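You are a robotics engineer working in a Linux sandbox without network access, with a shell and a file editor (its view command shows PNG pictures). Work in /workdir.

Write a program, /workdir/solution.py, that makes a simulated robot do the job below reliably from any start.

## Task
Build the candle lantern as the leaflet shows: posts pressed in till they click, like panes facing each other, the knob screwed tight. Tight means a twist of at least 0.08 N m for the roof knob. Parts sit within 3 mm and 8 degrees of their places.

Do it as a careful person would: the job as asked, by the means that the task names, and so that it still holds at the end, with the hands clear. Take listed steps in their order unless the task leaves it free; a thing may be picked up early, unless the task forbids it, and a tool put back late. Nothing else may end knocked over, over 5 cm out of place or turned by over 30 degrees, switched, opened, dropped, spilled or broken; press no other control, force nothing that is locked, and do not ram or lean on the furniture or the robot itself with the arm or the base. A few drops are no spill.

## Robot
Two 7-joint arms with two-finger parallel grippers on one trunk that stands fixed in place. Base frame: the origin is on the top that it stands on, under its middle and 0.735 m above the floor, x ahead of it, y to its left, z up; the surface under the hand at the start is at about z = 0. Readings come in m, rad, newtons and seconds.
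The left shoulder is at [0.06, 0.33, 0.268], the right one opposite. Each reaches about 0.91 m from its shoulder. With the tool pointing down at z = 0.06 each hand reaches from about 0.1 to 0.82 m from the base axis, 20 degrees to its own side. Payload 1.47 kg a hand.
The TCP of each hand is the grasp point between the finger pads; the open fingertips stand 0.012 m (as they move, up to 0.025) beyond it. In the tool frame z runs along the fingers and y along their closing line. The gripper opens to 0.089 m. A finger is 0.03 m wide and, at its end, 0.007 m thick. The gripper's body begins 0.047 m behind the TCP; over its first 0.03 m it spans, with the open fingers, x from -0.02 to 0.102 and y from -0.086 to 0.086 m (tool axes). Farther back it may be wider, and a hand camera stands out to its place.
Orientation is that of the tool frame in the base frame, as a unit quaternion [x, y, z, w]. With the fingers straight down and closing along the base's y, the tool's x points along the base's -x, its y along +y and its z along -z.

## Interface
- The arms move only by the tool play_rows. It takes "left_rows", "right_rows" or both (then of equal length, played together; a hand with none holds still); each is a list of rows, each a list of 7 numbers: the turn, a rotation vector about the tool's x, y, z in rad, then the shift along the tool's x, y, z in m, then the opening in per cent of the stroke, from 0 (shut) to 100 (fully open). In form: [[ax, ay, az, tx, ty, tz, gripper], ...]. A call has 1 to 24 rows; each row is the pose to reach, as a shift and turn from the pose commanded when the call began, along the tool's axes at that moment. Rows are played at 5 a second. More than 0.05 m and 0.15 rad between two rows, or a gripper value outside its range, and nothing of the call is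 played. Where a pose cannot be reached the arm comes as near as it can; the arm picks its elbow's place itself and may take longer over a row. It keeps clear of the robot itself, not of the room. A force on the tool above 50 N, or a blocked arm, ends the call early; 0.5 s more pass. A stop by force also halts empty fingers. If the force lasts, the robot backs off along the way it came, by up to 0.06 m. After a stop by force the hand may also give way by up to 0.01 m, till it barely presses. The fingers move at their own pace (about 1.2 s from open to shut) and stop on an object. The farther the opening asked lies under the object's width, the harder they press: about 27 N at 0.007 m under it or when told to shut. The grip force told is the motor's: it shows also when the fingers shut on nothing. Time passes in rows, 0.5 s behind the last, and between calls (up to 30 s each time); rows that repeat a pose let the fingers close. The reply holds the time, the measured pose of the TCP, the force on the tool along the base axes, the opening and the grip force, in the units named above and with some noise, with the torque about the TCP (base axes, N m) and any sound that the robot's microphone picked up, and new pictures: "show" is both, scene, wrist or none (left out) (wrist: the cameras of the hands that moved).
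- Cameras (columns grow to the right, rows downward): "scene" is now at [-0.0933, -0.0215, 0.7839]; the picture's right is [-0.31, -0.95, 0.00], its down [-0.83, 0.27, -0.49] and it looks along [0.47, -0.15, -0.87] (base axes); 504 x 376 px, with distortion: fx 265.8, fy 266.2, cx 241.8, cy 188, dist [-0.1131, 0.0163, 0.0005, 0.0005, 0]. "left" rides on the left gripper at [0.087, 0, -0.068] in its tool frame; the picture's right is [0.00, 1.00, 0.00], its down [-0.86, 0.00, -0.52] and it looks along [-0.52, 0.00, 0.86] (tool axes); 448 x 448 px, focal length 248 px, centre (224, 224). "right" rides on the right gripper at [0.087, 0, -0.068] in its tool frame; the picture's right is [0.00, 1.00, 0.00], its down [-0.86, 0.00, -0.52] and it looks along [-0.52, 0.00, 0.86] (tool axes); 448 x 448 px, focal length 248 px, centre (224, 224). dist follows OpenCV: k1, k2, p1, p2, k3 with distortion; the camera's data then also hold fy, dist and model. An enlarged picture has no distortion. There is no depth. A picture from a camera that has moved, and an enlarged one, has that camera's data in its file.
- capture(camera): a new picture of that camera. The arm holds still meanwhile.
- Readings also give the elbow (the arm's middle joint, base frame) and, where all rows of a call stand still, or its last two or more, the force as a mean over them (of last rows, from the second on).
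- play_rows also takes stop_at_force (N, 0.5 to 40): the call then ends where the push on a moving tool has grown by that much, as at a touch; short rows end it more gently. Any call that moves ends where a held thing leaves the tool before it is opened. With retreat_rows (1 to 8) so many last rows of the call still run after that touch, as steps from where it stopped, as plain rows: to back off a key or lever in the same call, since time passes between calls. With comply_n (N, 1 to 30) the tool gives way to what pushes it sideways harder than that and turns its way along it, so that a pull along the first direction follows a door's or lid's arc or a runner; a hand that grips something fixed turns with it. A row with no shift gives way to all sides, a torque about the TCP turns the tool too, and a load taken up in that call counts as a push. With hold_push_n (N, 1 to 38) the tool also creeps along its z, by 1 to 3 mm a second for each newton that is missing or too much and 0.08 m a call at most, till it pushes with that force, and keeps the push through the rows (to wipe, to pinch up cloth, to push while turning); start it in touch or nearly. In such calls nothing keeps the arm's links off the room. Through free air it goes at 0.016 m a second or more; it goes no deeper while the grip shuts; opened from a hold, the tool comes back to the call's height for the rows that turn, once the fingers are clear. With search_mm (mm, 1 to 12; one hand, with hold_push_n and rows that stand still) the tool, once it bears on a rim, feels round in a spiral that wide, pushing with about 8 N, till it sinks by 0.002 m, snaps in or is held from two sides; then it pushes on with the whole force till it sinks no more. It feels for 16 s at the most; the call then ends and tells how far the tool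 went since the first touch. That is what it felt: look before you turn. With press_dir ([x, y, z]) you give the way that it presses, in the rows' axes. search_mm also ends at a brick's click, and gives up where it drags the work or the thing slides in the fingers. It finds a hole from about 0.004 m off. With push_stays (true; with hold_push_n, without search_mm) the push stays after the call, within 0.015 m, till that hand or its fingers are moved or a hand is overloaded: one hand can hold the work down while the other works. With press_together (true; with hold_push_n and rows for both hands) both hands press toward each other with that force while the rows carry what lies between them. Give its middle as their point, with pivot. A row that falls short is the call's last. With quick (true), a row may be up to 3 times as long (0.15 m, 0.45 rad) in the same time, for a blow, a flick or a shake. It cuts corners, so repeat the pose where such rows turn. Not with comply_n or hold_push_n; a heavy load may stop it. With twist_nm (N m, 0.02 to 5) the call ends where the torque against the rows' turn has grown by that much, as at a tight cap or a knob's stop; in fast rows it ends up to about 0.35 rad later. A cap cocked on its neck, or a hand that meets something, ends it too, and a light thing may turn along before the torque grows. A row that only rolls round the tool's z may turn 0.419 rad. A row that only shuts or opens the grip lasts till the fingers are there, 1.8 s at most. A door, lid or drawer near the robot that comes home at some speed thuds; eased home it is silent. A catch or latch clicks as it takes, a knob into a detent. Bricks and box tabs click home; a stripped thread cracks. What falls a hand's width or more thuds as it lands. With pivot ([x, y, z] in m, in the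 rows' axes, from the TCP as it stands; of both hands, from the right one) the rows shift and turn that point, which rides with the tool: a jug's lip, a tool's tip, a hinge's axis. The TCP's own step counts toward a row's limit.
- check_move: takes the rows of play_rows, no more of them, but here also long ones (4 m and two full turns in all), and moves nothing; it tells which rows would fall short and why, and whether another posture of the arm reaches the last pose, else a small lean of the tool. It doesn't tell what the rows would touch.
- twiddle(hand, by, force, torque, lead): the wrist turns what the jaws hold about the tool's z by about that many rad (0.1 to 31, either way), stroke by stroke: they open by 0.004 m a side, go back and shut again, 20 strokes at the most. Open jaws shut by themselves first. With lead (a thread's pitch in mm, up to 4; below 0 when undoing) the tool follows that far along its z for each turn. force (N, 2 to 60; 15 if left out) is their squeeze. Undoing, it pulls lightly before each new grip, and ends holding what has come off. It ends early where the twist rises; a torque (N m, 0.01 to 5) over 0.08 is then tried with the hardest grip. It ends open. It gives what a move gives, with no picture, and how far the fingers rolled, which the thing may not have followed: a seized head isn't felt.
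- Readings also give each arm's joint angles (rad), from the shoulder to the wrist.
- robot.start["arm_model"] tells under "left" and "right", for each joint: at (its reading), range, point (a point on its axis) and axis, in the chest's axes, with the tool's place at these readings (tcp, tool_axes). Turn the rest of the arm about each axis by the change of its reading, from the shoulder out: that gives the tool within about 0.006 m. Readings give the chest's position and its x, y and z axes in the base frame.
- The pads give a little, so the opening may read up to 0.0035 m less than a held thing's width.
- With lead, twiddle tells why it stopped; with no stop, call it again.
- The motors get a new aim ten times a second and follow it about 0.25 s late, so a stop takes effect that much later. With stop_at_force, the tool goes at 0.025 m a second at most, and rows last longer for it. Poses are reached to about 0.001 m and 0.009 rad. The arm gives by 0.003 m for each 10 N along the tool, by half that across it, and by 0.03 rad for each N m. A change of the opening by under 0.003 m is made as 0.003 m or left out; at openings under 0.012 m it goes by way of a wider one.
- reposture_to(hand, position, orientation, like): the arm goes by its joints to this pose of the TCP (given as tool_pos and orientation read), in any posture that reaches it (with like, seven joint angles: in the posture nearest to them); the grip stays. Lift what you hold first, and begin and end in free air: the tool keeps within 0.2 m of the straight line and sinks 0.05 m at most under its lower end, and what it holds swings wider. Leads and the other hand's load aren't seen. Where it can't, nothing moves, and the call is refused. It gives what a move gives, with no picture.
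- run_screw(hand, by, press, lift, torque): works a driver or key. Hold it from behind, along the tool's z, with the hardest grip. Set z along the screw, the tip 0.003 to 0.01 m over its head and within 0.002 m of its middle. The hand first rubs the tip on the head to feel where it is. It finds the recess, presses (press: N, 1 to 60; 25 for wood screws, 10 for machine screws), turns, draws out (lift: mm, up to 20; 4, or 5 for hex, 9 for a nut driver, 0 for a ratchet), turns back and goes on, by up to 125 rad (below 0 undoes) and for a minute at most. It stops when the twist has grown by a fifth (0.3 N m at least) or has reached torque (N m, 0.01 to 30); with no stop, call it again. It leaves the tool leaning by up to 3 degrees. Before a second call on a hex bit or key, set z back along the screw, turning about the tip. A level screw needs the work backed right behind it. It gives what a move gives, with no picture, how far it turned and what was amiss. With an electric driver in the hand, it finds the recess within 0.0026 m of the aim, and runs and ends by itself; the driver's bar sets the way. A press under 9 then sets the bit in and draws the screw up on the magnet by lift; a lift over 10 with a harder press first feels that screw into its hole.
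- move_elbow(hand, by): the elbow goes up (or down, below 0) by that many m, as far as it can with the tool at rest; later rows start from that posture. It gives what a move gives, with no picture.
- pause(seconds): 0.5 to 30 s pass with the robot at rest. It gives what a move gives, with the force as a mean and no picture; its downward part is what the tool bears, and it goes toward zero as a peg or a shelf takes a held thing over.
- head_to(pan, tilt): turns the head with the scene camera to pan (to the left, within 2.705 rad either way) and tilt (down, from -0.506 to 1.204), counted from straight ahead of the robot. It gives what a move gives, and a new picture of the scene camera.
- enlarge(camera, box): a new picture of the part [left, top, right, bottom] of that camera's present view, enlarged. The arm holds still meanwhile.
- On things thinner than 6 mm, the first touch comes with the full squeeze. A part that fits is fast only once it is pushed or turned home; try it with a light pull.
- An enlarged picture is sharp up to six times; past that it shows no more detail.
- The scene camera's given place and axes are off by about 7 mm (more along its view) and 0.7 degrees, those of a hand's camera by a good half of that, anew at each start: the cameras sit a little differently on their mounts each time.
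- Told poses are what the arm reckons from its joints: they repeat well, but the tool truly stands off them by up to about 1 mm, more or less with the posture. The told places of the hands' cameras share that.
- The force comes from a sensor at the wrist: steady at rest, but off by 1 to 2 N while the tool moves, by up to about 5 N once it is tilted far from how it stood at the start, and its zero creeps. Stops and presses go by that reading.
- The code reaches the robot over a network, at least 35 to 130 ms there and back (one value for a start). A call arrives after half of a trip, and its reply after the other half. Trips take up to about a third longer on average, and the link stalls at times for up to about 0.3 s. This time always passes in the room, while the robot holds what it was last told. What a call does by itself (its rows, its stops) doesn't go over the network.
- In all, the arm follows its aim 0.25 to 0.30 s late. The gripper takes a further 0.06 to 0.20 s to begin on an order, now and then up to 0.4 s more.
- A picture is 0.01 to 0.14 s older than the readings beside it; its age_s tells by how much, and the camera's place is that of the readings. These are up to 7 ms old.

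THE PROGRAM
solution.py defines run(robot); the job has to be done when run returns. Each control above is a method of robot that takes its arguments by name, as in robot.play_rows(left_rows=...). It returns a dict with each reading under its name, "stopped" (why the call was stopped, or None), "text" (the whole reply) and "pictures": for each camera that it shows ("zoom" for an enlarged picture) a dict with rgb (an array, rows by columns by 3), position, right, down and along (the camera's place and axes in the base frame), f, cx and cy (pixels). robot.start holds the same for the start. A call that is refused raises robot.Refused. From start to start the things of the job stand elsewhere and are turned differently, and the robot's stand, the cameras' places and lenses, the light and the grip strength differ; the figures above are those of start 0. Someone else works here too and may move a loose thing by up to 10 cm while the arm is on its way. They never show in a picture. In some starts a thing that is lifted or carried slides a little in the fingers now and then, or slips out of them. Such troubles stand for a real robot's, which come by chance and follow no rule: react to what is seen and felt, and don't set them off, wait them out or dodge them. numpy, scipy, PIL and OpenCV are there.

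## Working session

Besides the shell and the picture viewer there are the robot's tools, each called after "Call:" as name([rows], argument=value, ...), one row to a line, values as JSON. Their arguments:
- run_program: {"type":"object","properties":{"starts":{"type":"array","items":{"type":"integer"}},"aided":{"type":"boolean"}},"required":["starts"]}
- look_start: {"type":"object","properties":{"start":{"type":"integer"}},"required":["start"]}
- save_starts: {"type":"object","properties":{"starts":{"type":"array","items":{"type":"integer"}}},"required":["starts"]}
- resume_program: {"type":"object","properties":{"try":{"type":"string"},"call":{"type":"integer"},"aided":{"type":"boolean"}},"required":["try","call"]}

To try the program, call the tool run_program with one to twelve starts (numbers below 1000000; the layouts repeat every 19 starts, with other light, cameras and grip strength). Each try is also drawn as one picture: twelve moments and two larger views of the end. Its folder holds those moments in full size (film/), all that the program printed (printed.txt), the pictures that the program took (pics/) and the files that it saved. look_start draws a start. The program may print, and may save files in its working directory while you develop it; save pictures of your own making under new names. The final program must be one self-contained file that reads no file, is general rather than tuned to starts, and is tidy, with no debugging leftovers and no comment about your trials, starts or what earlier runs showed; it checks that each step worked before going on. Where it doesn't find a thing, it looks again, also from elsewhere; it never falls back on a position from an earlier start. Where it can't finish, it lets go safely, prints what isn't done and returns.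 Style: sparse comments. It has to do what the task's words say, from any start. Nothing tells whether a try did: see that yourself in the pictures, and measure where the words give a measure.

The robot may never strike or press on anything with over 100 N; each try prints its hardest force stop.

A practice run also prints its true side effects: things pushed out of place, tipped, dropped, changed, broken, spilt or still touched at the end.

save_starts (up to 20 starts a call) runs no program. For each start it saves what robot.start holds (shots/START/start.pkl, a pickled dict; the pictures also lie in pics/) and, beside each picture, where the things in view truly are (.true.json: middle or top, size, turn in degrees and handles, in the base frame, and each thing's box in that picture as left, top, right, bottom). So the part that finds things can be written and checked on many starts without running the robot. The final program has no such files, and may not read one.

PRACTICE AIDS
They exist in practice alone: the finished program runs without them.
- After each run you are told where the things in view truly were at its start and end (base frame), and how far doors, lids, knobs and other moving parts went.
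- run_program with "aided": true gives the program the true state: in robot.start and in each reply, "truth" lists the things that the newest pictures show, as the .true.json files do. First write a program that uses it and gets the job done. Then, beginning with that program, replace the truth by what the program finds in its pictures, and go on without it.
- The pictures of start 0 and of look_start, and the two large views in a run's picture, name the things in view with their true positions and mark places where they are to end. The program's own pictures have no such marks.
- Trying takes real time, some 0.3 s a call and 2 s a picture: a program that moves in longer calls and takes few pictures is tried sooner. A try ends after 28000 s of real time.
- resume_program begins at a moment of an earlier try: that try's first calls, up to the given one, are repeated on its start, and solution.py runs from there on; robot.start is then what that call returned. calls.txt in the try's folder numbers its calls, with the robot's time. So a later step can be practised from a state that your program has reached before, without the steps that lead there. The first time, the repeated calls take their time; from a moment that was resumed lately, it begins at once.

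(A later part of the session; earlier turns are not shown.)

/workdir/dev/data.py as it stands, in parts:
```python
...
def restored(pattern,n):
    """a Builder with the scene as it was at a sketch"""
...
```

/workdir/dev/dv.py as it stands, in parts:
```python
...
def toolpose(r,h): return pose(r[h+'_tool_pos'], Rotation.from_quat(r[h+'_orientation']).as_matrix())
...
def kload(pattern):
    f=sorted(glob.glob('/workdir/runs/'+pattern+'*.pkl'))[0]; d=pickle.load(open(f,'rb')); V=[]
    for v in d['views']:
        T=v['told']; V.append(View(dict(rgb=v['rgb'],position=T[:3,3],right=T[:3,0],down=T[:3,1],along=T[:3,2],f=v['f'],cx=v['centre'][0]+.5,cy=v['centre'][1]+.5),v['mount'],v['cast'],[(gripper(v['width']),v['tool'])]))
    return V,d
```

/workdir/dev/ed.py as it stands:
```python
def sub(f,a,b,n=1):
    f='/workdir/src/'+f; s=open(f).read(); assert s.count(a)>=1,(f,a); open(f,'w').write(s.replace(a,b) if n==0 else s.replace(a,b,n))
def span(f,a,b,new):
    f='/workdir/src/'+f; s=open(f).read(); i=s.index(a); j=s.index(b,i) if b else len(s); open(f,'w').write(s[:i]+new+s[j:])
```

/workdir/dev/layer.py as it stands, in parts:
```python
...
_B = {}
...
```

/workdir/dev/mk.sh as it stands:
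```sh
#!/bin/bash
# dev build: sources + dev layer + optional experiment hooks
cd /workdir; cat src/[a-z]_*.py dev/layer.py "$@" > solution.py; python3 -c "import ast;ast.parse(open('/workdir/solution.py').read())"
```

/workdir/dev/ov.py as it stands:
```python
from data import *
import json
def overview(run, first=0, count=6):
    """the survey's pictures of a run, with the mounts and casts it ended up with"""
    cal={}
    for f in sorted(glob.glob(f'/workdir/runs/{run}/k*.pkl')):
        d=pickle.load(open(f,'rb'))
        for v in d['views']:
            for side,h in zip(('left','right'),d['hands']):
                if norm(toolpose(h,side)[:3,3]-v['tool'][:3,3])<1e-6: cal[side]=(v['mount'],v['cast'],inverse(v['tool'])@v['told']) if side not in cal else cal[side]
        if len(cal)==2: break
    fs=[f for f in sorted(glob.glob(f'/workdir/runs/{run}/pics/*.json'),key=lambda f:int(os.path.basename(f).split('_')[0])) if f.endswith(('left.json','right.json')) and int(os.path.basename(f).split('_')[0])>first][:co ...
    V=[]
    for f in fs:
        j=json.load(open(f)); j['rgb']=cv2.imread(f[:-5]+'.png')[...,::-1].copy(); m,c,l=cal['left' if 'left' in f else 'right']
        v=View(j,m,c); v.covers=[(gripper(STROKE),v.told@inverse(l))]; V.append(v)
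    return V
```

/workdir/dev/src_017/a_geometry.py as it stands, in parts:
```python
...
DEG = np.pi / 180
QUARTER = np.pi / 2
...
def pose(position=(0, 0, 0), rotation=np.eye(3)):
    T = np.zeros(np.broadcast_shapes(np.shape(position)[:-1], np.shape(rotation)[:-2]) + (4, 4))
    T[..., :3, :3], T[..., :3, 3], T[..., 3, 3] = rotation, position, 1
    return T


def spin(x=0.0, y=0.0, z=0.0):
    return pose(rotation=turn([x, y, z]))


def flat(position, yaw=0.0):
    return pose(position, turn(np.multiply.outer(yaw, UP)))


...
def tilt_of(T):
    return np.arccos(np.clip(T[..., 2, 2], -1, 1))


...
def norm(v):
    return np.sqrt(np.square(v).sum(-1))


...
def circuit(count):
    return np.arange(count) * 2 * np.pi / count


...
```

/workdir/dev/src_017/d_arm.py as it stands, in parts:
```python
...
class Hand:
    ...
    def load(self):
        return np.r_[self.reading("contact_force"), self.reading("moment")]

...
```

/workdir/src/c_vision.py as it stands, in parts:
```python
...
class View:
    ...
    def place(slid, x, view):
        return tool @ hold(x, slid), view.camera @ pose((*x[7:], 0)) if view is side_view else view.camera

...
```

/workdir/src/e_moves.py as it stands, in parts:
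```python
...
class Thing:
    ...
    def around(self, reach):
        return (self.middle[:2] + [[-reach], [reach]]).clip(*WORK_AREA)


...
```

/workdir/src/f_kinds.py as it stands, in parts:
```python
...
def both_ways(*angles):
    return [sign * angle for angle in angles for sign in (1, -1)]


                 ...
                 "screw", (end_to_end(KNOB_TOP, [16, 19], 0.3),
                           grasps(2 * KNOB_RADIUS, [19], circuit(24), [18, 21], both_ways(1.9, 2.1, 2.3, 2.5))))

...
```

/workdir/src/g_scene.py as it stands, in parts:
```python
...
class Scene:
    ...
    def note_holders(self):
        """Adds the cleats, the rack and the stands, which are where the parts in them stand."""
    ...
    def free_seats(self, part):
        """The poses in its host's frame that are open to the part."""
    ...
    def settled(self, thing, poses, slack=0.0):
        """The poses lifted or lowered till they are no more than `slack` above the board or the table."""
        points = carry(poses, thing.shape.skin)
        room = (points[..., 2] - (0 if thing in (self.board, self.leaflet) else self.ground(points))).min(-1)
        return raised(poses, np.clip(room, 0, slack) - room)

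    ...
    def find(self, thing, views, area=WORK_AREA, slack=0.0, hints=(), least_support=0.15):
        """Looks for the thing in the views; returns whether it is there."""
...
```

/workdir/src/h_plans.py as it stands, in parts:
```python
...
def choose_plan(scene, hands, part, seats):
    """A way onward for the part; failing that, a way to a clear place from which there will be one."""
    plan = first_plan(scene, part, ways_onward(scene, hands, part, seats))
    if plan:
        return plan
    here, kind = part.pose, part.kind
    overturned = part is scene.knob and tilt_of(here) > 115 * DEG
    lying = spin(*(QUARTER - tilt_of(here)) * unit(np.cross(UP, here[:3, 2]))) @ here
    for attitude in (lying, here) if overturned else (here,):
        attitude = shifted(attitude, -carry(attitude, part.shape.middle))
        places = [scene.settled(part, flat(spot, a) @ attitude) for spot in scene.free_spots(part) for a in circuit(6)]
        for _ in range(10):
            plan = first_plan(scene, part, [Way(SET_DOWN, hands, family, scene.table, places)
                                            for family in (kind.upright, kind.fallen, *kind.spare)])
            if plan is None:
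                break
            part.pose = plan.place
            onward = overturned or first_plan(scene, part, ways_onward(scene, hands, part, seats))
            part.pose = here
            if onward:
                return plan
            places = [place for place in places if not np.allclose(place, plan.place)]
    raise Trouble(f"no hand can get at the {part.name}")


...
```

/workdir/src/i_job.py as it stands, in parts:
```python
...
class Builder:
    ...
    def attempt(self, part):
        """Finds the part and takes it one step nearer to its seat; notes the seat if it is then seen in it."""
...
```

```bash
cd /workdir && python3 - <<'E'
import sys; sys.path.insert(0,'dev')
from ed import *
sub('f_kinds.py',"[19], circuit(24), [18, 21], both_ways(1.9, 2.1, 2.3, 2.5))","[17], circuit(36), [20, 23], both_ways(2.1, 2.3, 2.5))")
sub('h_plans.py',"(QUARTER - tilt_of(here))","(103 * DEG - tilt_of(here))")
E
cd dev && python3 - <<'E'
from ov import *
from dv import _B
b,V,d=restored('017_start46/k050',46); sc=b.scene; k=sc.knob
sc.find(k,V,k.around(0.025),0.025,[k.pose],0.3)
start=k.pose
for tilt in (None,125,150,165,179):
    k.pose=start
    if tilt: k.pose=sc.settled(k,flat([0.3,0.0,0],1.0)@spin(x=tilt*DEG)@spin(z=0.4))
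    for i in range(4):
        t=time.time(); p=choose_plan(sc,b.hands,k,sc.free_seats(k))
        print(tilt,p.aim,p.host.name,p.hand.side,'%.1f'%p.cost,p.width,'pick z %.2f drop z %.2f'%((k.pose@p.grasp)[2,2],(p.host.pose@p.place@p.grasp)[2,2]),'-> tilt %.0f'%np.degrees(tilt_of(p.place)),p.place[:2,3].round(2),'%.1f s'%(time.time()-t))
        k.pose=p.host.pose@p.place
        if tilt_of(p.place)<115*DEG: break
E
cd ..; dev/mk.sh; grep -a -n "" runs/017_start46/calls.txt | awk -F: '$1>=452 && $1<=470' | cut -c1-120
```

```text
   found knob p [ 366.51 -117.91   38.92] rv [-148.59  -23.86    2.76] support 0.51 
None set down table right 10.6 0.028 pick z -0.85 drop z -0.93 -> tilt 103 [0.46 0.1 ] 8.2 s
125 set down table left 3.5 0.031 pick z -0.89 drop z -0.92 -> tilt 103 [ 0.28 -0.07] 5.6 s
150 set down table right 8.5 0.028 pick z -0.99 drop z -0.76 -> tilt 103 [0.46 0.11] 6.0 s
165 set down table left 7.6 0.028 pick z -0.92 drop z -0.92 -> tilt 165 [ 0.29 -0.08] 12.7 s
165 set down table right 9.2 0.028 pick z -0.93 drop z -0.76 -> tilt 103 [0.46 0.11] 5.1 s
179 set down table left 8.0 0.028 pick z -0.81 drop z -0.81 -> tilt 179 [ 0.3  -0.08] 18.3 s
179 set down table left 7.9 0.028 pick z -0.81 drop z -0.81 -> tilt 179 [ 0.3  -0.08] 16.8 s
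179 set down table left 7.9 0.028 pick z -0.81 drop z -0.81 -> tilt 179 [ 0.3  -0.08] 16.6 s
179 set down table left 7.9 0.028 pick z -0.81 drop z -0.81 -> tilt 179 [ 0.3  -0.08] 16.0 s
452:452 687.8 s play_rows
453:453 688.6 s play_rows
454:454 689.5 s play_rows
455:455 690.7 s play_rows
456:456 692.4 s play_rows
457:457 692.5 s enlarge
458:458 697.0 s play_rows
459:459 698.1 s play_rows
460:460 698.2 s enlarge
461:461 702.1 s play_rows
462:462 703.1 s play_rows
463:463 703.2 s enlarge
464:464 708.4 s play_rows
465:465 709.4 s play_rows
466:466 709.5 s enlarge
467:467 710.6 s play_rows
468:468 712.9 s play_rows
469:469 714.5 s play_rows
470:470 715.9 s play_rows
```

Call:
save_starts(starts=[46])

```text
shots/46: start.pkl, pics/000_scene.true.json, pics/000_right.true.json, pics/000_left.true.json
```

```bash
cd /workdir && cat > dev/res.py <<'E'
"""res.py RUN SKETCH: writes dev/hook_resume.py, which restores the scene as it was at that sketch"""
import sys,base64,zlib
from data import *
run_,k=sys.argv[1:3]; n=int(run_.split('start')[1])
S=pickle.load(open(f'/workdir/shots/{n}/start.pkl','rb'))
for p in S['pictures'].values(): p['rgb']=np.zeros_like(p['rgb'])
cal={}
for f in sorted(glob.glob(f'/workdir/runs/{run_}/k*.pkl')):
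    d=pickle.load(open(f,'rb'))
    for v in d['views']:
        for side,h in zip(('left','right'),d['hands']):
            if norm(toolpose(h,side)[:3,3]-v['tool'][:3,3])<1e-6 and (h['time']==max(x['time'] for x in d['hands'])): cal.setdefault(side,(v['mount'],v['cast']))
print(list(cal))
st=dict(start=S,cal=cal,first=kload(run_+'/k001')[1]['scene'],scene=kload(run_+'/'+k)[1]['scene'])
open('/workdir/dev/hook_resume.py','w').write('''
import base64,zlib
_S=_pickle.loads(zlib.decompress(base64.b64decode(%r)))
_run=run
class _Proxy:
    def __init__(s,r): s.r=r; s.start=_S['start']
    def __getattr__(s,n): return getattr(s.r,n)
def run(robot):
    def hook(b):
        sc=b.scene; L=[sc.board,sc.leaflet,sc.base,*sc.parts]
        for t,(p,lost,seat) in zip(L,_S['first']): t.pose,t.lost=p,lost
        sc.note_holders()
        for t,(p,lost,seat) in zip(L,_S['scene']):
            t.pose,t.lost=p,lost
            if t in sc.parts: t.seat=seat; t.fastened|=seat is not None
        for h in b.hands:
            h.reply={**h.reply,**robot.start}; h.mount[:],h.cast[:]=_S['cal'][h.side]
        b.unseen=[]; b.survey=lambda:None; attempt=b.attempt
        b.attempt=lambda part: attempt(part) if part.seat is None else None
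    _B['hook']=hook
    _run(_Proxy(robot))
''' % base64.b64encode(zlib.compress(pickle.dumps(st))))
E
awk '$2>=890 && $2<=896' runs/017_start46/calls.txt
```

```text
559 892.5 s play_rows
560 893.3 s play_rows
561 894.3 s play_rows
562 894.4 s enlarge
```

```bash
cd /workdir/dev && python3 res.py 017_start46 k050 && cd .. && dev/mk.sh dev/hook_resume.py && wc -c solution.py
```

```text
['right', 'left']
94962 solution.py
```

Call:
resume_program(try="runs/017_start46", call=562, aided=true)

```text
start 46: the program ran to its end; ended at 1397 s after 155 calls; force stops 0; side effects: none; picture: runs/019_start46/film.png
truly, at the start (base frame, m): red candle middle [0.144, 0.14, 0.014], turned 89.0 degrees; orange lantern pane middle [0.62, -0.092, 0.059], turned 0.0 degrees; orange lantern pane middle [0.735, 0.038, 0.059], turned 0.0 degrees; white lantern pane middle [0.735, -0.092, 0.059], turned 0.0 degrees; white lantern pane middle [0.62, 0.038, 0.059], turned 0.0 degrees; lantern roof middle [0.2, -0.08, 0.035], turned 0.0 degrees; lantern post middle [0.16, 0.055, 0.071], turned 0.0 degrees; lantern post middle [0.22, 0.055, 0.071], turned 0.0 degrees; lantern post middle [0.28, 0.055, 0.071], turned 0.0 degrees; lantern post middle [0.34, 0.055, 0.071], turned 0.0 degrees; roof knob middle [0.325, -0.13, 0.025], turned 0.0 degrees; lantern base middle [0.46, -0.03, 0.022], turned 0.0 degrees; green work board middle [0.46, -0.02, 0.014], turned 0.0 degrees; lantern leaflet middle [0.84, 0.274, 0.133], turned -2.0 degrees
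truly, at the end (base frame, m): orange lantern pane middle [0.459, -0.073, 0.079], turned 0.0 degrees; white lantern pane middle [0.417, -0.03, 0.079], turned 90.0 degrees; lantern roof middle [0.46, -0.03, 0.155], turned 1.0 degrees; lantern post middle [0.502, -0.072, 0.077], turned -90.0 degrees; lantern post middle [0.418, 0.012, 0.077], turned 0.0 degrees; lantern post middle [0.418, -0.072, 0.077], turned 0.0 degrees; roof knob middle [0.46, -0.03, 0.187], turned -156.0 degrees
Trying again: the left hand has no clear way to [ 0.34 -0.08  0.08].
Trying again: the left hand has no clear way to [ 0.34 -0.08  0.08].
Trying again: the left hand has no clear way to [ 0.34 -0.08  0.08].
The lantern is built.
```

```bash
cd /workdir && grep -a -v "  find \|ease\|press \|feel\|  hold\|sketch\|  seat\|plans " runs/019_start46/log.txt | awk '/PART knob/{c++} c>=1' | sed -e 's/  */ /g' | cut -c1-170
```

```text
 894 0 PART knob 
 915 16 found knob p [ 366.7 -118. 38.9] rv [ 34. -169.8 -45.6] support 0.54 TRUE off [-1.1 0.5 0.4] tilt 151
 915 24 plan knob left cost 9.27 STAGE p [ 3.4 19.6 5.4] rv [ 51.5 43.2 -89.8] -> table p [286.6 -88.8 28.3] rv [ 38.3 113.1 83.8]
 915 24 TROUBLE the left hand has no clear way to [ 0.34 -0.08 0.08]
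 935 39 found knob p [ 366.5 -117.8 38.9] rv [ 35.4 -169.7 -45.7] support 0.54 TRUE off [-1.2 0.6 0.5] tilt 151
 935 47 plan knob left cost 9.30 STAGE p [ 3.4 19.6 5.4] rv [ 41.4 -49.3 72.2] -> table p [ 220.7 -126.6 28.4] rv [100.9 -33.3 -40.4]
 935 47 TROUBLE the left hand has no clear way to [ 0.34 -0.08 0.08]
 955 63 found knob p [ 366.6 -117.8 38.9] rv [ 35.3 -169.6 -45.9] support 0.50 TRUE off [-1.1 0.6 0.5] tilt 151
 955 71 plan knob left cost 9.24 STAGE p [ 3.4 19.6 5.4] rv [ 41.4 -49.3 72.2] -> table p [ 220.6 -126.6 28.4] rv [100.9 -33.3 -40.3]
 955 72 TROUBLE the left hand has no clear way to [ 0.34 -0.08 0.08]
1008 112 found knob p [ 366.7 -118.1 39. ] rv [ 24. -168.3 -41.7] support 0.43 TRUE off [-1.6 -0.2 0.4] tilt 151
1029 129 found knob p [ 366.5 -117.9 39. ] rv [ 21.1 -169.3 -44.1] support 0.50 TRUE off [-1.4 0.4 0.4] tilt 151
1029 136 plan knob right cost 9.11 STAGE p [ 6.8 18.7 5.4] rv [ 36.3 -51.8 63.2] -> table p [283. -74.4 28.4] rv [86.7 65.6 52.6]
1043 145 confirm knob moved 0.7 support 0.51 p [ 366.7 -117.8 38.4] rv [ 21.3 -169.2 -44.2]
1046 147 at grasp [-0.01 0.26 -0.17 -0.16 0.05 -0.01] [-0.9 -0.7 0.9 0.15 0. 0.1 ]
1048 149 gripped 0.0277 16.6 [-0.7 -0.7 1. 0.14 0. 0.09]
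1058 160 in hand knob [-0.69 -0.16 -0.28 0.17 0.14 -0.24 0.6 0. 0. ] support 0.43 0.43
1064 166 lowered [-0.57 -0.15 -1.62 -0.3 0.23 0.02] [-2.5 -2.8 8.8 -0.15 0. -0.04] 
1108 199 found knob p [276.1 -72.7 17.7] rv [63.4 46.6 71.2] support 0.39 TRUE off [-1.4 0.3 0.4] tilt 73
1108 203 plan knob left cost 8.36 STAGE p [-5.2 19.3 31.4] rv [104.1 -79.9 60.3] -> table p [ 209.6 -136.9 9. ] rv [0. 0. 0.]
1127 215 confirm knob moved 0.8 support 0.64 p [276.7 -72.8 17.3] rv [63.5 46.1 71. ]
1131 217 at grasp [-0.31 -0.25 -0.29 -0.03 0.21 -0.04] [-0.9 -0.3 0.7 -0.02 -0.11 -0.07]
1133 220 gripped 0.0273 16.1 [-1. 0. 0.6 -0.01 -0.12 -0.08]
1145 234 in hand knob [ 0.2 -0.05 0.14 0.04 0.21 0.01 0.35 0. 0. ] support 0.70 0.70
1150 241 lowered [-0.15 -0.15 -1.28 -0.36 -0.11 -0.23] [-0.6 0.9 6.1 -0.13 0.02 -0.11] 
1168 259 found knob p [ 209.1 -136.9 9. ] rv [-0.1 -0.2 0. ] support 0.61 TRUE off [-1. 0.2 -0.5] tilt 0
1168 260 plan knob left cost 0.47 final p [-0. -0. 36.] rv [-109.6 142.8 0. ] -> roof p [ 0. 0. 42.] rv [ 0. 0. 30.]
1174 264 confirm knob moved 0.4 support 0.66 p [ 209.2 -137.1 9. ] rv [ 0. -0. -0.]
1179 268 at grasp [ 0.07 0.16 -0.08 0.25 0.29 0.34] [-0.8 0.1 0.7 -0.03 -0.1 -0.01]
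1181 270 gripped 0.0277 16.4 [-0.7 0. 0.8 0. -0.07 0. ]
1191 284 in hand knob [-0.53 -0.11 -0.31 -4.58 0.01 0.09 0.09 0. 0. ] support 0.62 0.52
1191 284 guide [-0.02 -0.73 0.44 0. 0. -0.71] support 0.72 p [458.4 -29.8 129.5] rv [-0. 0. -0.4]
1199 295 lowered [-0.05 0.04 5.48 -0.1 -0.01 -0.27] [-0.8 1.3 4.5 0.02 0.05 0.01] 
1241 355 twiddled [-0.002 -0.003 0.011] ['fingers rolled: 10.001', 'strokes: 5']
1283 420 twiddled [-0. -0. 0.002] ['fingers rolled: 10.001', 'strokes: 5']
1324 483 twiddled [ 0. -0.001 0.002] ['fingers rolled: 10.001', 'strokes: 4']
1371 553 twiddled [ 0.001 -0.001 0. ] ['fingers rolled: 7.261', 'strokes: 5', 'stopped: the twist at the wrist rose to the torque asked for']
1386 579 twiddled [-0.001 0. 0. ] ['fingers rolled: 0.017', 'strokes: 2', 'stopped: the twist at the wrist rose to the torque asked for']
1389 581 confirm knob moved 1.4 support 0.64 p [459.3 -30.6 171.3] rv [ 0. 0.3 29.6]
```

```bash
cd /workdir && ls && wc -l src/* && cat dev/mk.sh dev/final.sh dev/lg.sh && cat src/e_moves*
```

```text
dev
pics
runs
shots
solution.py
src
start0
v
  228 src/a_geometry.py
   86 src/b_parts.py
  273 src/c_vision.py
  162 src/d_arm.py
  111 src/e_moves.py
   73 src/f_kinds.py
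  157 src/g_scene.py
  161 src/h_plans.py
  408 src/i_job.py
 1659 total
#!/bin/bash
# dev build: sources + dev layer + optional experiment hooks
cd /workdir; cat src/[a-z]_*.py dev/layer.py "$@" > solution.py; python3 -c "import ast;ast.parse(open('/workdir/solution.py').read())"
#!/bin/bash
# final build: the sources without the logging lines
cd /workdir; cat src/[a-z]_*.py | grep -vE '^\s*(debug|sketch|watch)\(' | python3 -c "
import sys,re,ast
s=sys.stdin.read().rstrip('\n')+'\n'
ast.parse(s)
open('solution.py','w').write(s)
for i,l in enumerate(s.splitlines(),1):
    if len(l)>120: print('long',i,len(l))
    if re.search(r'debug|sketch|watch|_B\b|show\(|versus|truth',l): print('left',i,l)
names=re.findall(r'[A-Za-z_]\w*',s)
import collections; c=collections.Counter(names)
t=ast.parse(s)
for n in ast.walk(t):
    nm=n.name if isinstance(n,(ast.FunctionDef,ast.ClassDef)) else n.id if isinstance(n,ast.Name) and isinstance(n.ctx,ast.Store) else n.attr if isinstance(n,ast.Attribute) and isinstance(n.ctx,ast.Store) else None
    if nm and c[nm]==1 and nm!='run': print('unused',nm)
print(len(s.splitlines()),'lines')
"
#!/bin/bash
# short log view
for r in "$@"; do echo "=== $r"; grep -a "TROUBLE\|BLOCKED\|STAGE\|twiddled" /workdir/runs/$r/log.txt | sed -e 's/  */ /g' | cut -c1-190; tail -1 /workdir/runs/$r/log.txt | cut -c1-10; tail -2 /workdir/runs/$r/printed.txt | cut -c1-200; done
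# ---------------------------------------------------------------- getting about

LINK_RADIUS = 0.055
SAG = 25 * MM  # room kept under what is carried, as it may slide in the fingers
TABLE = Shape([block((-500, 1500), (-1000, 1000), (-300, 0))])
MAST = Shape([block((-100, 82), (-48, 48), (0, 120)), block((-100, 40), (-22, 22), (0, 900))])
ARM_FOOT = Shape([block((-75, 75), (-75, 75), (0, 230))])


class Thing:
    def __init__(self, name, shape, place=None):
        self.name, self.shape, self.pose = name, shape, place
        self.lost = place is None

    @property
    def middle(self):
        return carry(self.pose, self.shape.middle)

    @property
    def points(self):
        return carry(self.pose, self.shape.points)

    def around(self, reach):
        return (self.middle[:2] + [[-reach], [reach]]).clip(*WORK_AREA)


def room_for(shape, poses, things):
    return np.min([gap(shape, poses, thing.shape, thing.pose) for thing in things], axis=0)


def room_for_arm(hand, tools, joints, widths, things):
    """The least room around the gripper and the arm at each of the poses."""
    links = hand.chain.links(joints)
    room = np.min([room_for(shape, tools, things) for shape in set(map(gripper, widths))], axis=0)
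    for thing in things:
        room = np.minimum(room, thing.shape.distance(carry(inverse(thing.pose), links)).min(1) - LINK_RADIUS)
    return room


def overhead(hand, tool, joints, level):
    """A posture near the given one with the tool at least that high, drawn in or out as the reach needs."""
    outward = unit((tool[:3, 3] - hand.chain.shoulder) * [1, 1, 0])
    shifts = np.outer([0, -0.02, -0.04, 0.04, -0.07, 0.08, -0.11, -0.16], outward) + UP * max(0, level - tool[2, 3])
    options, strain = hand.chain.solve(shifted(tool, shifts), any_roll=True)
    if not np.isfinite(strain).any():
        return joints
    found = options[np.isfinite(strain).argmax()]
    found[6] = np.clip(joints[6] + wrap(found[6] - joints[6]), hand.chain.low[6], hand.chain.high[6])
    return found


def sweep(hand, stops):
    """Postures along the joints' way through the stops, close enough together to be played as rows."""
    path = [stops[0]]
    for a, b in zip(stops, stops[1:]):
        probe = hand.chain.forward(np.linspace(a, b, 9))[0]
        steps = step_to(probe[:-1], probe[1:])
        count = int(np.ceil(8 * max(norm(steps[:, :3]).max() / 0.03, norm(steps[:, 3:]).max() / 0.125)))
        path += [*np.linspace(a, b, count + 1)[1:], b]


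def route(hand, goal, things, high=False):
    """Postures through which the hand, with what it holds, gets to the goal clear of the things."""
    (start, end), strain = hand.chain.solve(np.array([hand.tool, goal]))
    if not np.isfinite(strain[1]):
        raise Trouble(f"the {hand.side} hand cannot reach {goal[:3, 3].round(2)}")
    actual = hand.reading("joint angles")
    start[6] = actual[6] + wrap(start[6] - actual[6])
    if norm(step_to(hand.chain.forward(start[None])[0][0], hand.tool)) > 0.01:
        start = actual

    def candidates():
        if not high:
            yield [start, end]
        for level in (0.3, 0.36, 0.42) if high else (0.14, 0.2, 0.25, 0.3, 0.36, 0.42):
            above_start, above_end = overhead(hand, hand.tool, start, level), overhead(hand, goal, end, level)
            yield [start, above_start, above_end, end]

    best = (-np.inf, None)
    for stops in candidates():
        path = sweep(hand, stops)
        path = np.insert(path, range(1, len(path)), (path[1:] + path[:-1]) / 2, axis=0)
        tools = hand.chain.forward(path)[0]
        room = room_for_arm(hand, tools, path, [hand.width] + [hand.opening] * (not hand.holding), things)
        for sag in (0, SAG) if hand.holding else ():
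            room = np.minimum(room, room_for(hand.holding.shape, raised(tools @ hand.held, -sag), things))
        gone = np.r_[0, np.cumsum(norm(np.diff(tools[:, :3, 3], axis=0)))]
        wanted = np.minimum(0.025, np.minimum(room[0] + 0.15 * gone, room[-1] + 0.15 * (gone[-1] - gone)) - 2 * MM)
        if (room >= wanted).all():
            return stops
        if room.min() > min(3 * MM, room[0] - MM, room[-1] - MM):
            best = max(best, ((room - wanted).min(), stops), key=lambda option: option[0])
    if best[1] is None:
        raise Trouble(f"the {hand.side} hand has no clear way to {goal[:3, 3].round(2)}")
    return best[1]


def travel(hand, goal, things):
    twisted = abs(hand.reading("joint angles")[2]) > 0.7
    stops = route(hand, goal, things, high=twisted)
    if twisted:
        tools = hand.chain.forward(sweep(hand, stops[:2]))[0]
        hand.play(tools)
        hand.reposture(tools[-1], stops[1])
        stops = stops[1:]
    hand.play(hand.chain.forward(sweep(hand, stops))[0])
    if norm(step_to(hand.tool, goal)) > 0.05:
        raise Trouble(f"the {hand.side} hand fell short of {goal[:3, 3].round(2)}")
```

```bash
cd /workdir && cat src/h_plans*
```

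```text
# ---------------------------------------------------------------- plans

LEAST_ROOM = 0.4 * MM
LIFT = 25 * MM
HOVER = 15 * MM
RELEASE = 12 * MM
CHANGE_OF_HANDS = 1.0
FIT, SET_DOWN, HAND_OVER = "fit", "set down", "hand over"


class Way(NamedTuple):
    """Grasps and places to choose among."""
    aim: str
    hands: list
    family: Grasps
    host: Thing
    places: list        # in the host's frame
    entry: float = 0    # how far over its place the part may first touch


class Plan(NamedTuple):
    cost: float
    aim: str
    hand: Hand
    grasp: np.ndarray   # the tool in the part's frame
    width: float
    squeeze: float
    opening: float
    run_up: float
    host: Thing
    place: np.ndarray
    entry: float


def run_up(part, grasp, width):
    """How far behind the grasp the fingertips are clear of the part."""
    nearest = carry(inverse(grasp), part.shape.points)[..., 2].min(-1)
    return np.clip(tip_reach(width) - nearest + 0.02, 0.045, 0.09)


def effort(hand, stops, widths, things):
    """What it costs to have the hand at all of the stops (stop, option, 4, 4); inf where it can't be."""
    joints, strain = zip(*[hand.chain.solve(tools) for tools in stops])
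    cost = np.mean(strain, axis=0) + 0.08 * norm(joints[0] - hand.reading("joint angles"))
    for tools, angles in zip(stops, joints):
        able = np.flatnonzero(np.isfinite(cost))
        if len(able):
            room = room_for_arm(hand, tools[able], angles[able], widths, things)
            cost[able] += np.where(room > LEAST_ROOM, np.square(np.maximum(0, 1.5 - room / 0.01)), np.inf)
    return cost


def best_plan(scene, hand, part, way, margin):
    family, places, things = way.family, np.array(way.places), scene.obstacles(part)
    opening = min(family.width + 2 * margin, STROKE - 6 * MM)
    back = run_up(part, family.tools, family.width)
    picks = part.pose @ family.tools
    stops = np.array([picks, backed(picks, back / 2), backed(picks, back), raised(picks, LIFT + SAG)])
    downward, costs = picks[:, 2, 2] < -0.2, np.full(len(picks), np.inf)
    if downward.any():
        costs[downward] = family.costs[downward] + effort(hand, stops[:, downward], [family.width, opening], things)
    g, p = (index.ravel() for index in np.meshgrid(np.argsort(costs)[:100], np.arange(len(places))))
    g, p = g[np.isfinite(costs[g])], p[np.isfinite(costs[g])]
    if len(g) == 0:
        return None
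    drops = way.host.pose @ places[p] @ family.tools[g]
    joints, strain = hand.chain.solve(drops)
    rough = costs[g] + strain + 0.08 * norm(joints - hand.chain.solve(picks)[0][g])
    if part in scene.posts:
        rough -= 0.5 * norm(drops[:, :2, 3] - hand.chain.shoulder[:2])
    if way.aim == HAND_OVER:
        rough[drops[:, 2, 2] > 0] = np.inf
    order = np.argsort(rough)[:np.isfinite(rough).sum()][:480]
    for first in range(0, len(order), 60):
        k = order[first:first + 60]
        stops = [drops[k], backed(drops[k], back[g[k]]), raised(drops[k], way.entry + HOVER + SAG)]
        total = rough[k] + effort(hand, stops, [family.width, min(opening, family.width + RELEASE)], things)
        if np.isfinite(total.min()):
            best = k[total.argmin()]
            return Plan(total.min() + CHANGE_OF_HANDS * hand.parked, way.aim, hand, family.tools[g[best]], family.width,
                        family.squeeze, opening, back[g[best]], way.host, places[p[best]], way.entry)
    return None


def first_plan(scene, part, ways):
    for way, margin in ((way, margin) for way in ways if len(way.places) for margin in (10 * MM, 4 * MM)):
        plans = [best_plan(scene, hand, part, way, margin) for hand in way.hands]
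        debug('   plans', way.aim, margin, [plan and round(float(plan.cost), 2) for plan in plans], level=2)
        if any(plans):
            return min(filter(None, plans), key=lambda plan: plan.cost)
    return None


def ways_onward(scene, hands, part, seats):
    """Ways to fit the part, then ways to get it upright."""
    kind = part.kind
    yield Way(FIT, hands, kind.upright, part.host, seats, kind.entry)
    if part in scene.panes:
        for hand in sorted(hands, key=lambda hand: norm(part.middle - hand.chain.shoulder)):
            offered = pose((0.42, hand.outward * 0.04, 0.25)) @ spin(x=hand.outward * np.pi / 4)
            yield Way(HAND_OVER, [hand], kind.fallen, scene.table, [offered, offered @ spin(z=np.pi)])
    elif part not in scene.posts:
        spots = [flat(spot, angle) for spot in scene.free_spots(part) for angle in circuit(8)]
        yield Way(SET_DOWN, hands, kind.fallen, scene.table, spots)
    if kind.fastening:
        yield Way(SET_DOWN, hands, kind.fallen, part.host, seats, kind.entry)


def choose_plan(scene, hands, part, seats):
    """A way onward for the part; failing that, a way to a clear place from which there will be one."""
    plan = first_plan(scene, part, ways_onward(scene, hands, part, seats))
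    if plan:
        return plan
    here, kind = part.pose, part.kind
    overturned = part is scene.knob and tilt_of(here) > 115 * DEG
    lying = spin(*(103 * DEG - tilt_of(here)) * unit(np.cross(UP, here[:3, 2]))) @ here
    for attitude in (lying, here) if overturned else (here,):
        attitude = shifted(attitude, -carry(attitude, part.shape.middle))
        places = [scene.settled(part, flat(spot, a) @ attitude) for spot in scene.free_spots(part) for a in circuit(6)]
        for _ in range(10):
            plan = first_plan(scene, part, [Way(SET_DOWN, hands, family, scene.table, places)
                                            for family in (kind.upright, kind.fallen, *kind.spare)])
            if plan is None:
                break
            part.pose = plan.place
            onward = overturned or first_plan(scene, part, ways_onward(scene, hands, part, seats))
            part.pose = here
            if onward:
                return plan
            places = [place for place in places if not np.allclose(place, plan.place)]
    raise Trouble(f"no hand can get at the {part.name}")


def vantage(scene, hand, part, distance, earlier):
    """The cost and the tool pose of a good view of the part, unlike the earlier ones."""
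    ways = np.array([np.cos(tilt) * UP + np.sin(tilt) * compass(a) for tilt in (0.3, 0.55, 0.8) for a in circuit(10)])
    places, normals, _, _ = part.shape.surface(60)
    places, normals = carry(part.pose, places), normals @ part.pose[:3, :3].T
    shown = []
    for way in ways:
        eye = part.middle + distance * way
        hidden = np.any([blocked(carry(inverse(place), eye), carry(inverse(place), places), shape.bulk, -MM)
                         for shape, place in scene.sights(part)], axis=0)
        shown.append(np.maximum(0, normals @ way)[~hidden].sum())
    costs = 2.5 * (1 - np.array(shown) / max(*shown, 1e-9))
    for view in earlier:
        costs += 12 * np.maximum(0, ways @ unit(view.camera[:3, 3] - part.middle) - 0.65)
    way, ahead, reach = (grid.ravel() for grid in np.meshgrid(range(len(ways)), circuit(8), (1, 1.3)))
    tools = hand.aimed(part.middle + (distance * reach)[:, None] * ways[way], part.middle, compass(ahead).T)
    joints, strain = hand.chain.solve(tools)
    costs = costs[way] + strain + 2 * (reach - 1) + tilt_of(tools @ spin(y=np.pi)) ** 2
    costs += CHANGE_OF_HANDS if hand.parked else 0.25 * norm(joints - hand.reading("joint angles"))
    order = np.argsort(costs)[:np.isfinite(costs).sum()]
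    for first in range(0, len(order), 30):
        k = order[first:first + 30]
        clear = k[room_for_arm(hand, tools[k], joints[k], [STROKE], scene.obstacles()) > 0.025]
        if len(clear):
            return costs[clear[0]], tools[clear[0]]
    return np.inf, None
```

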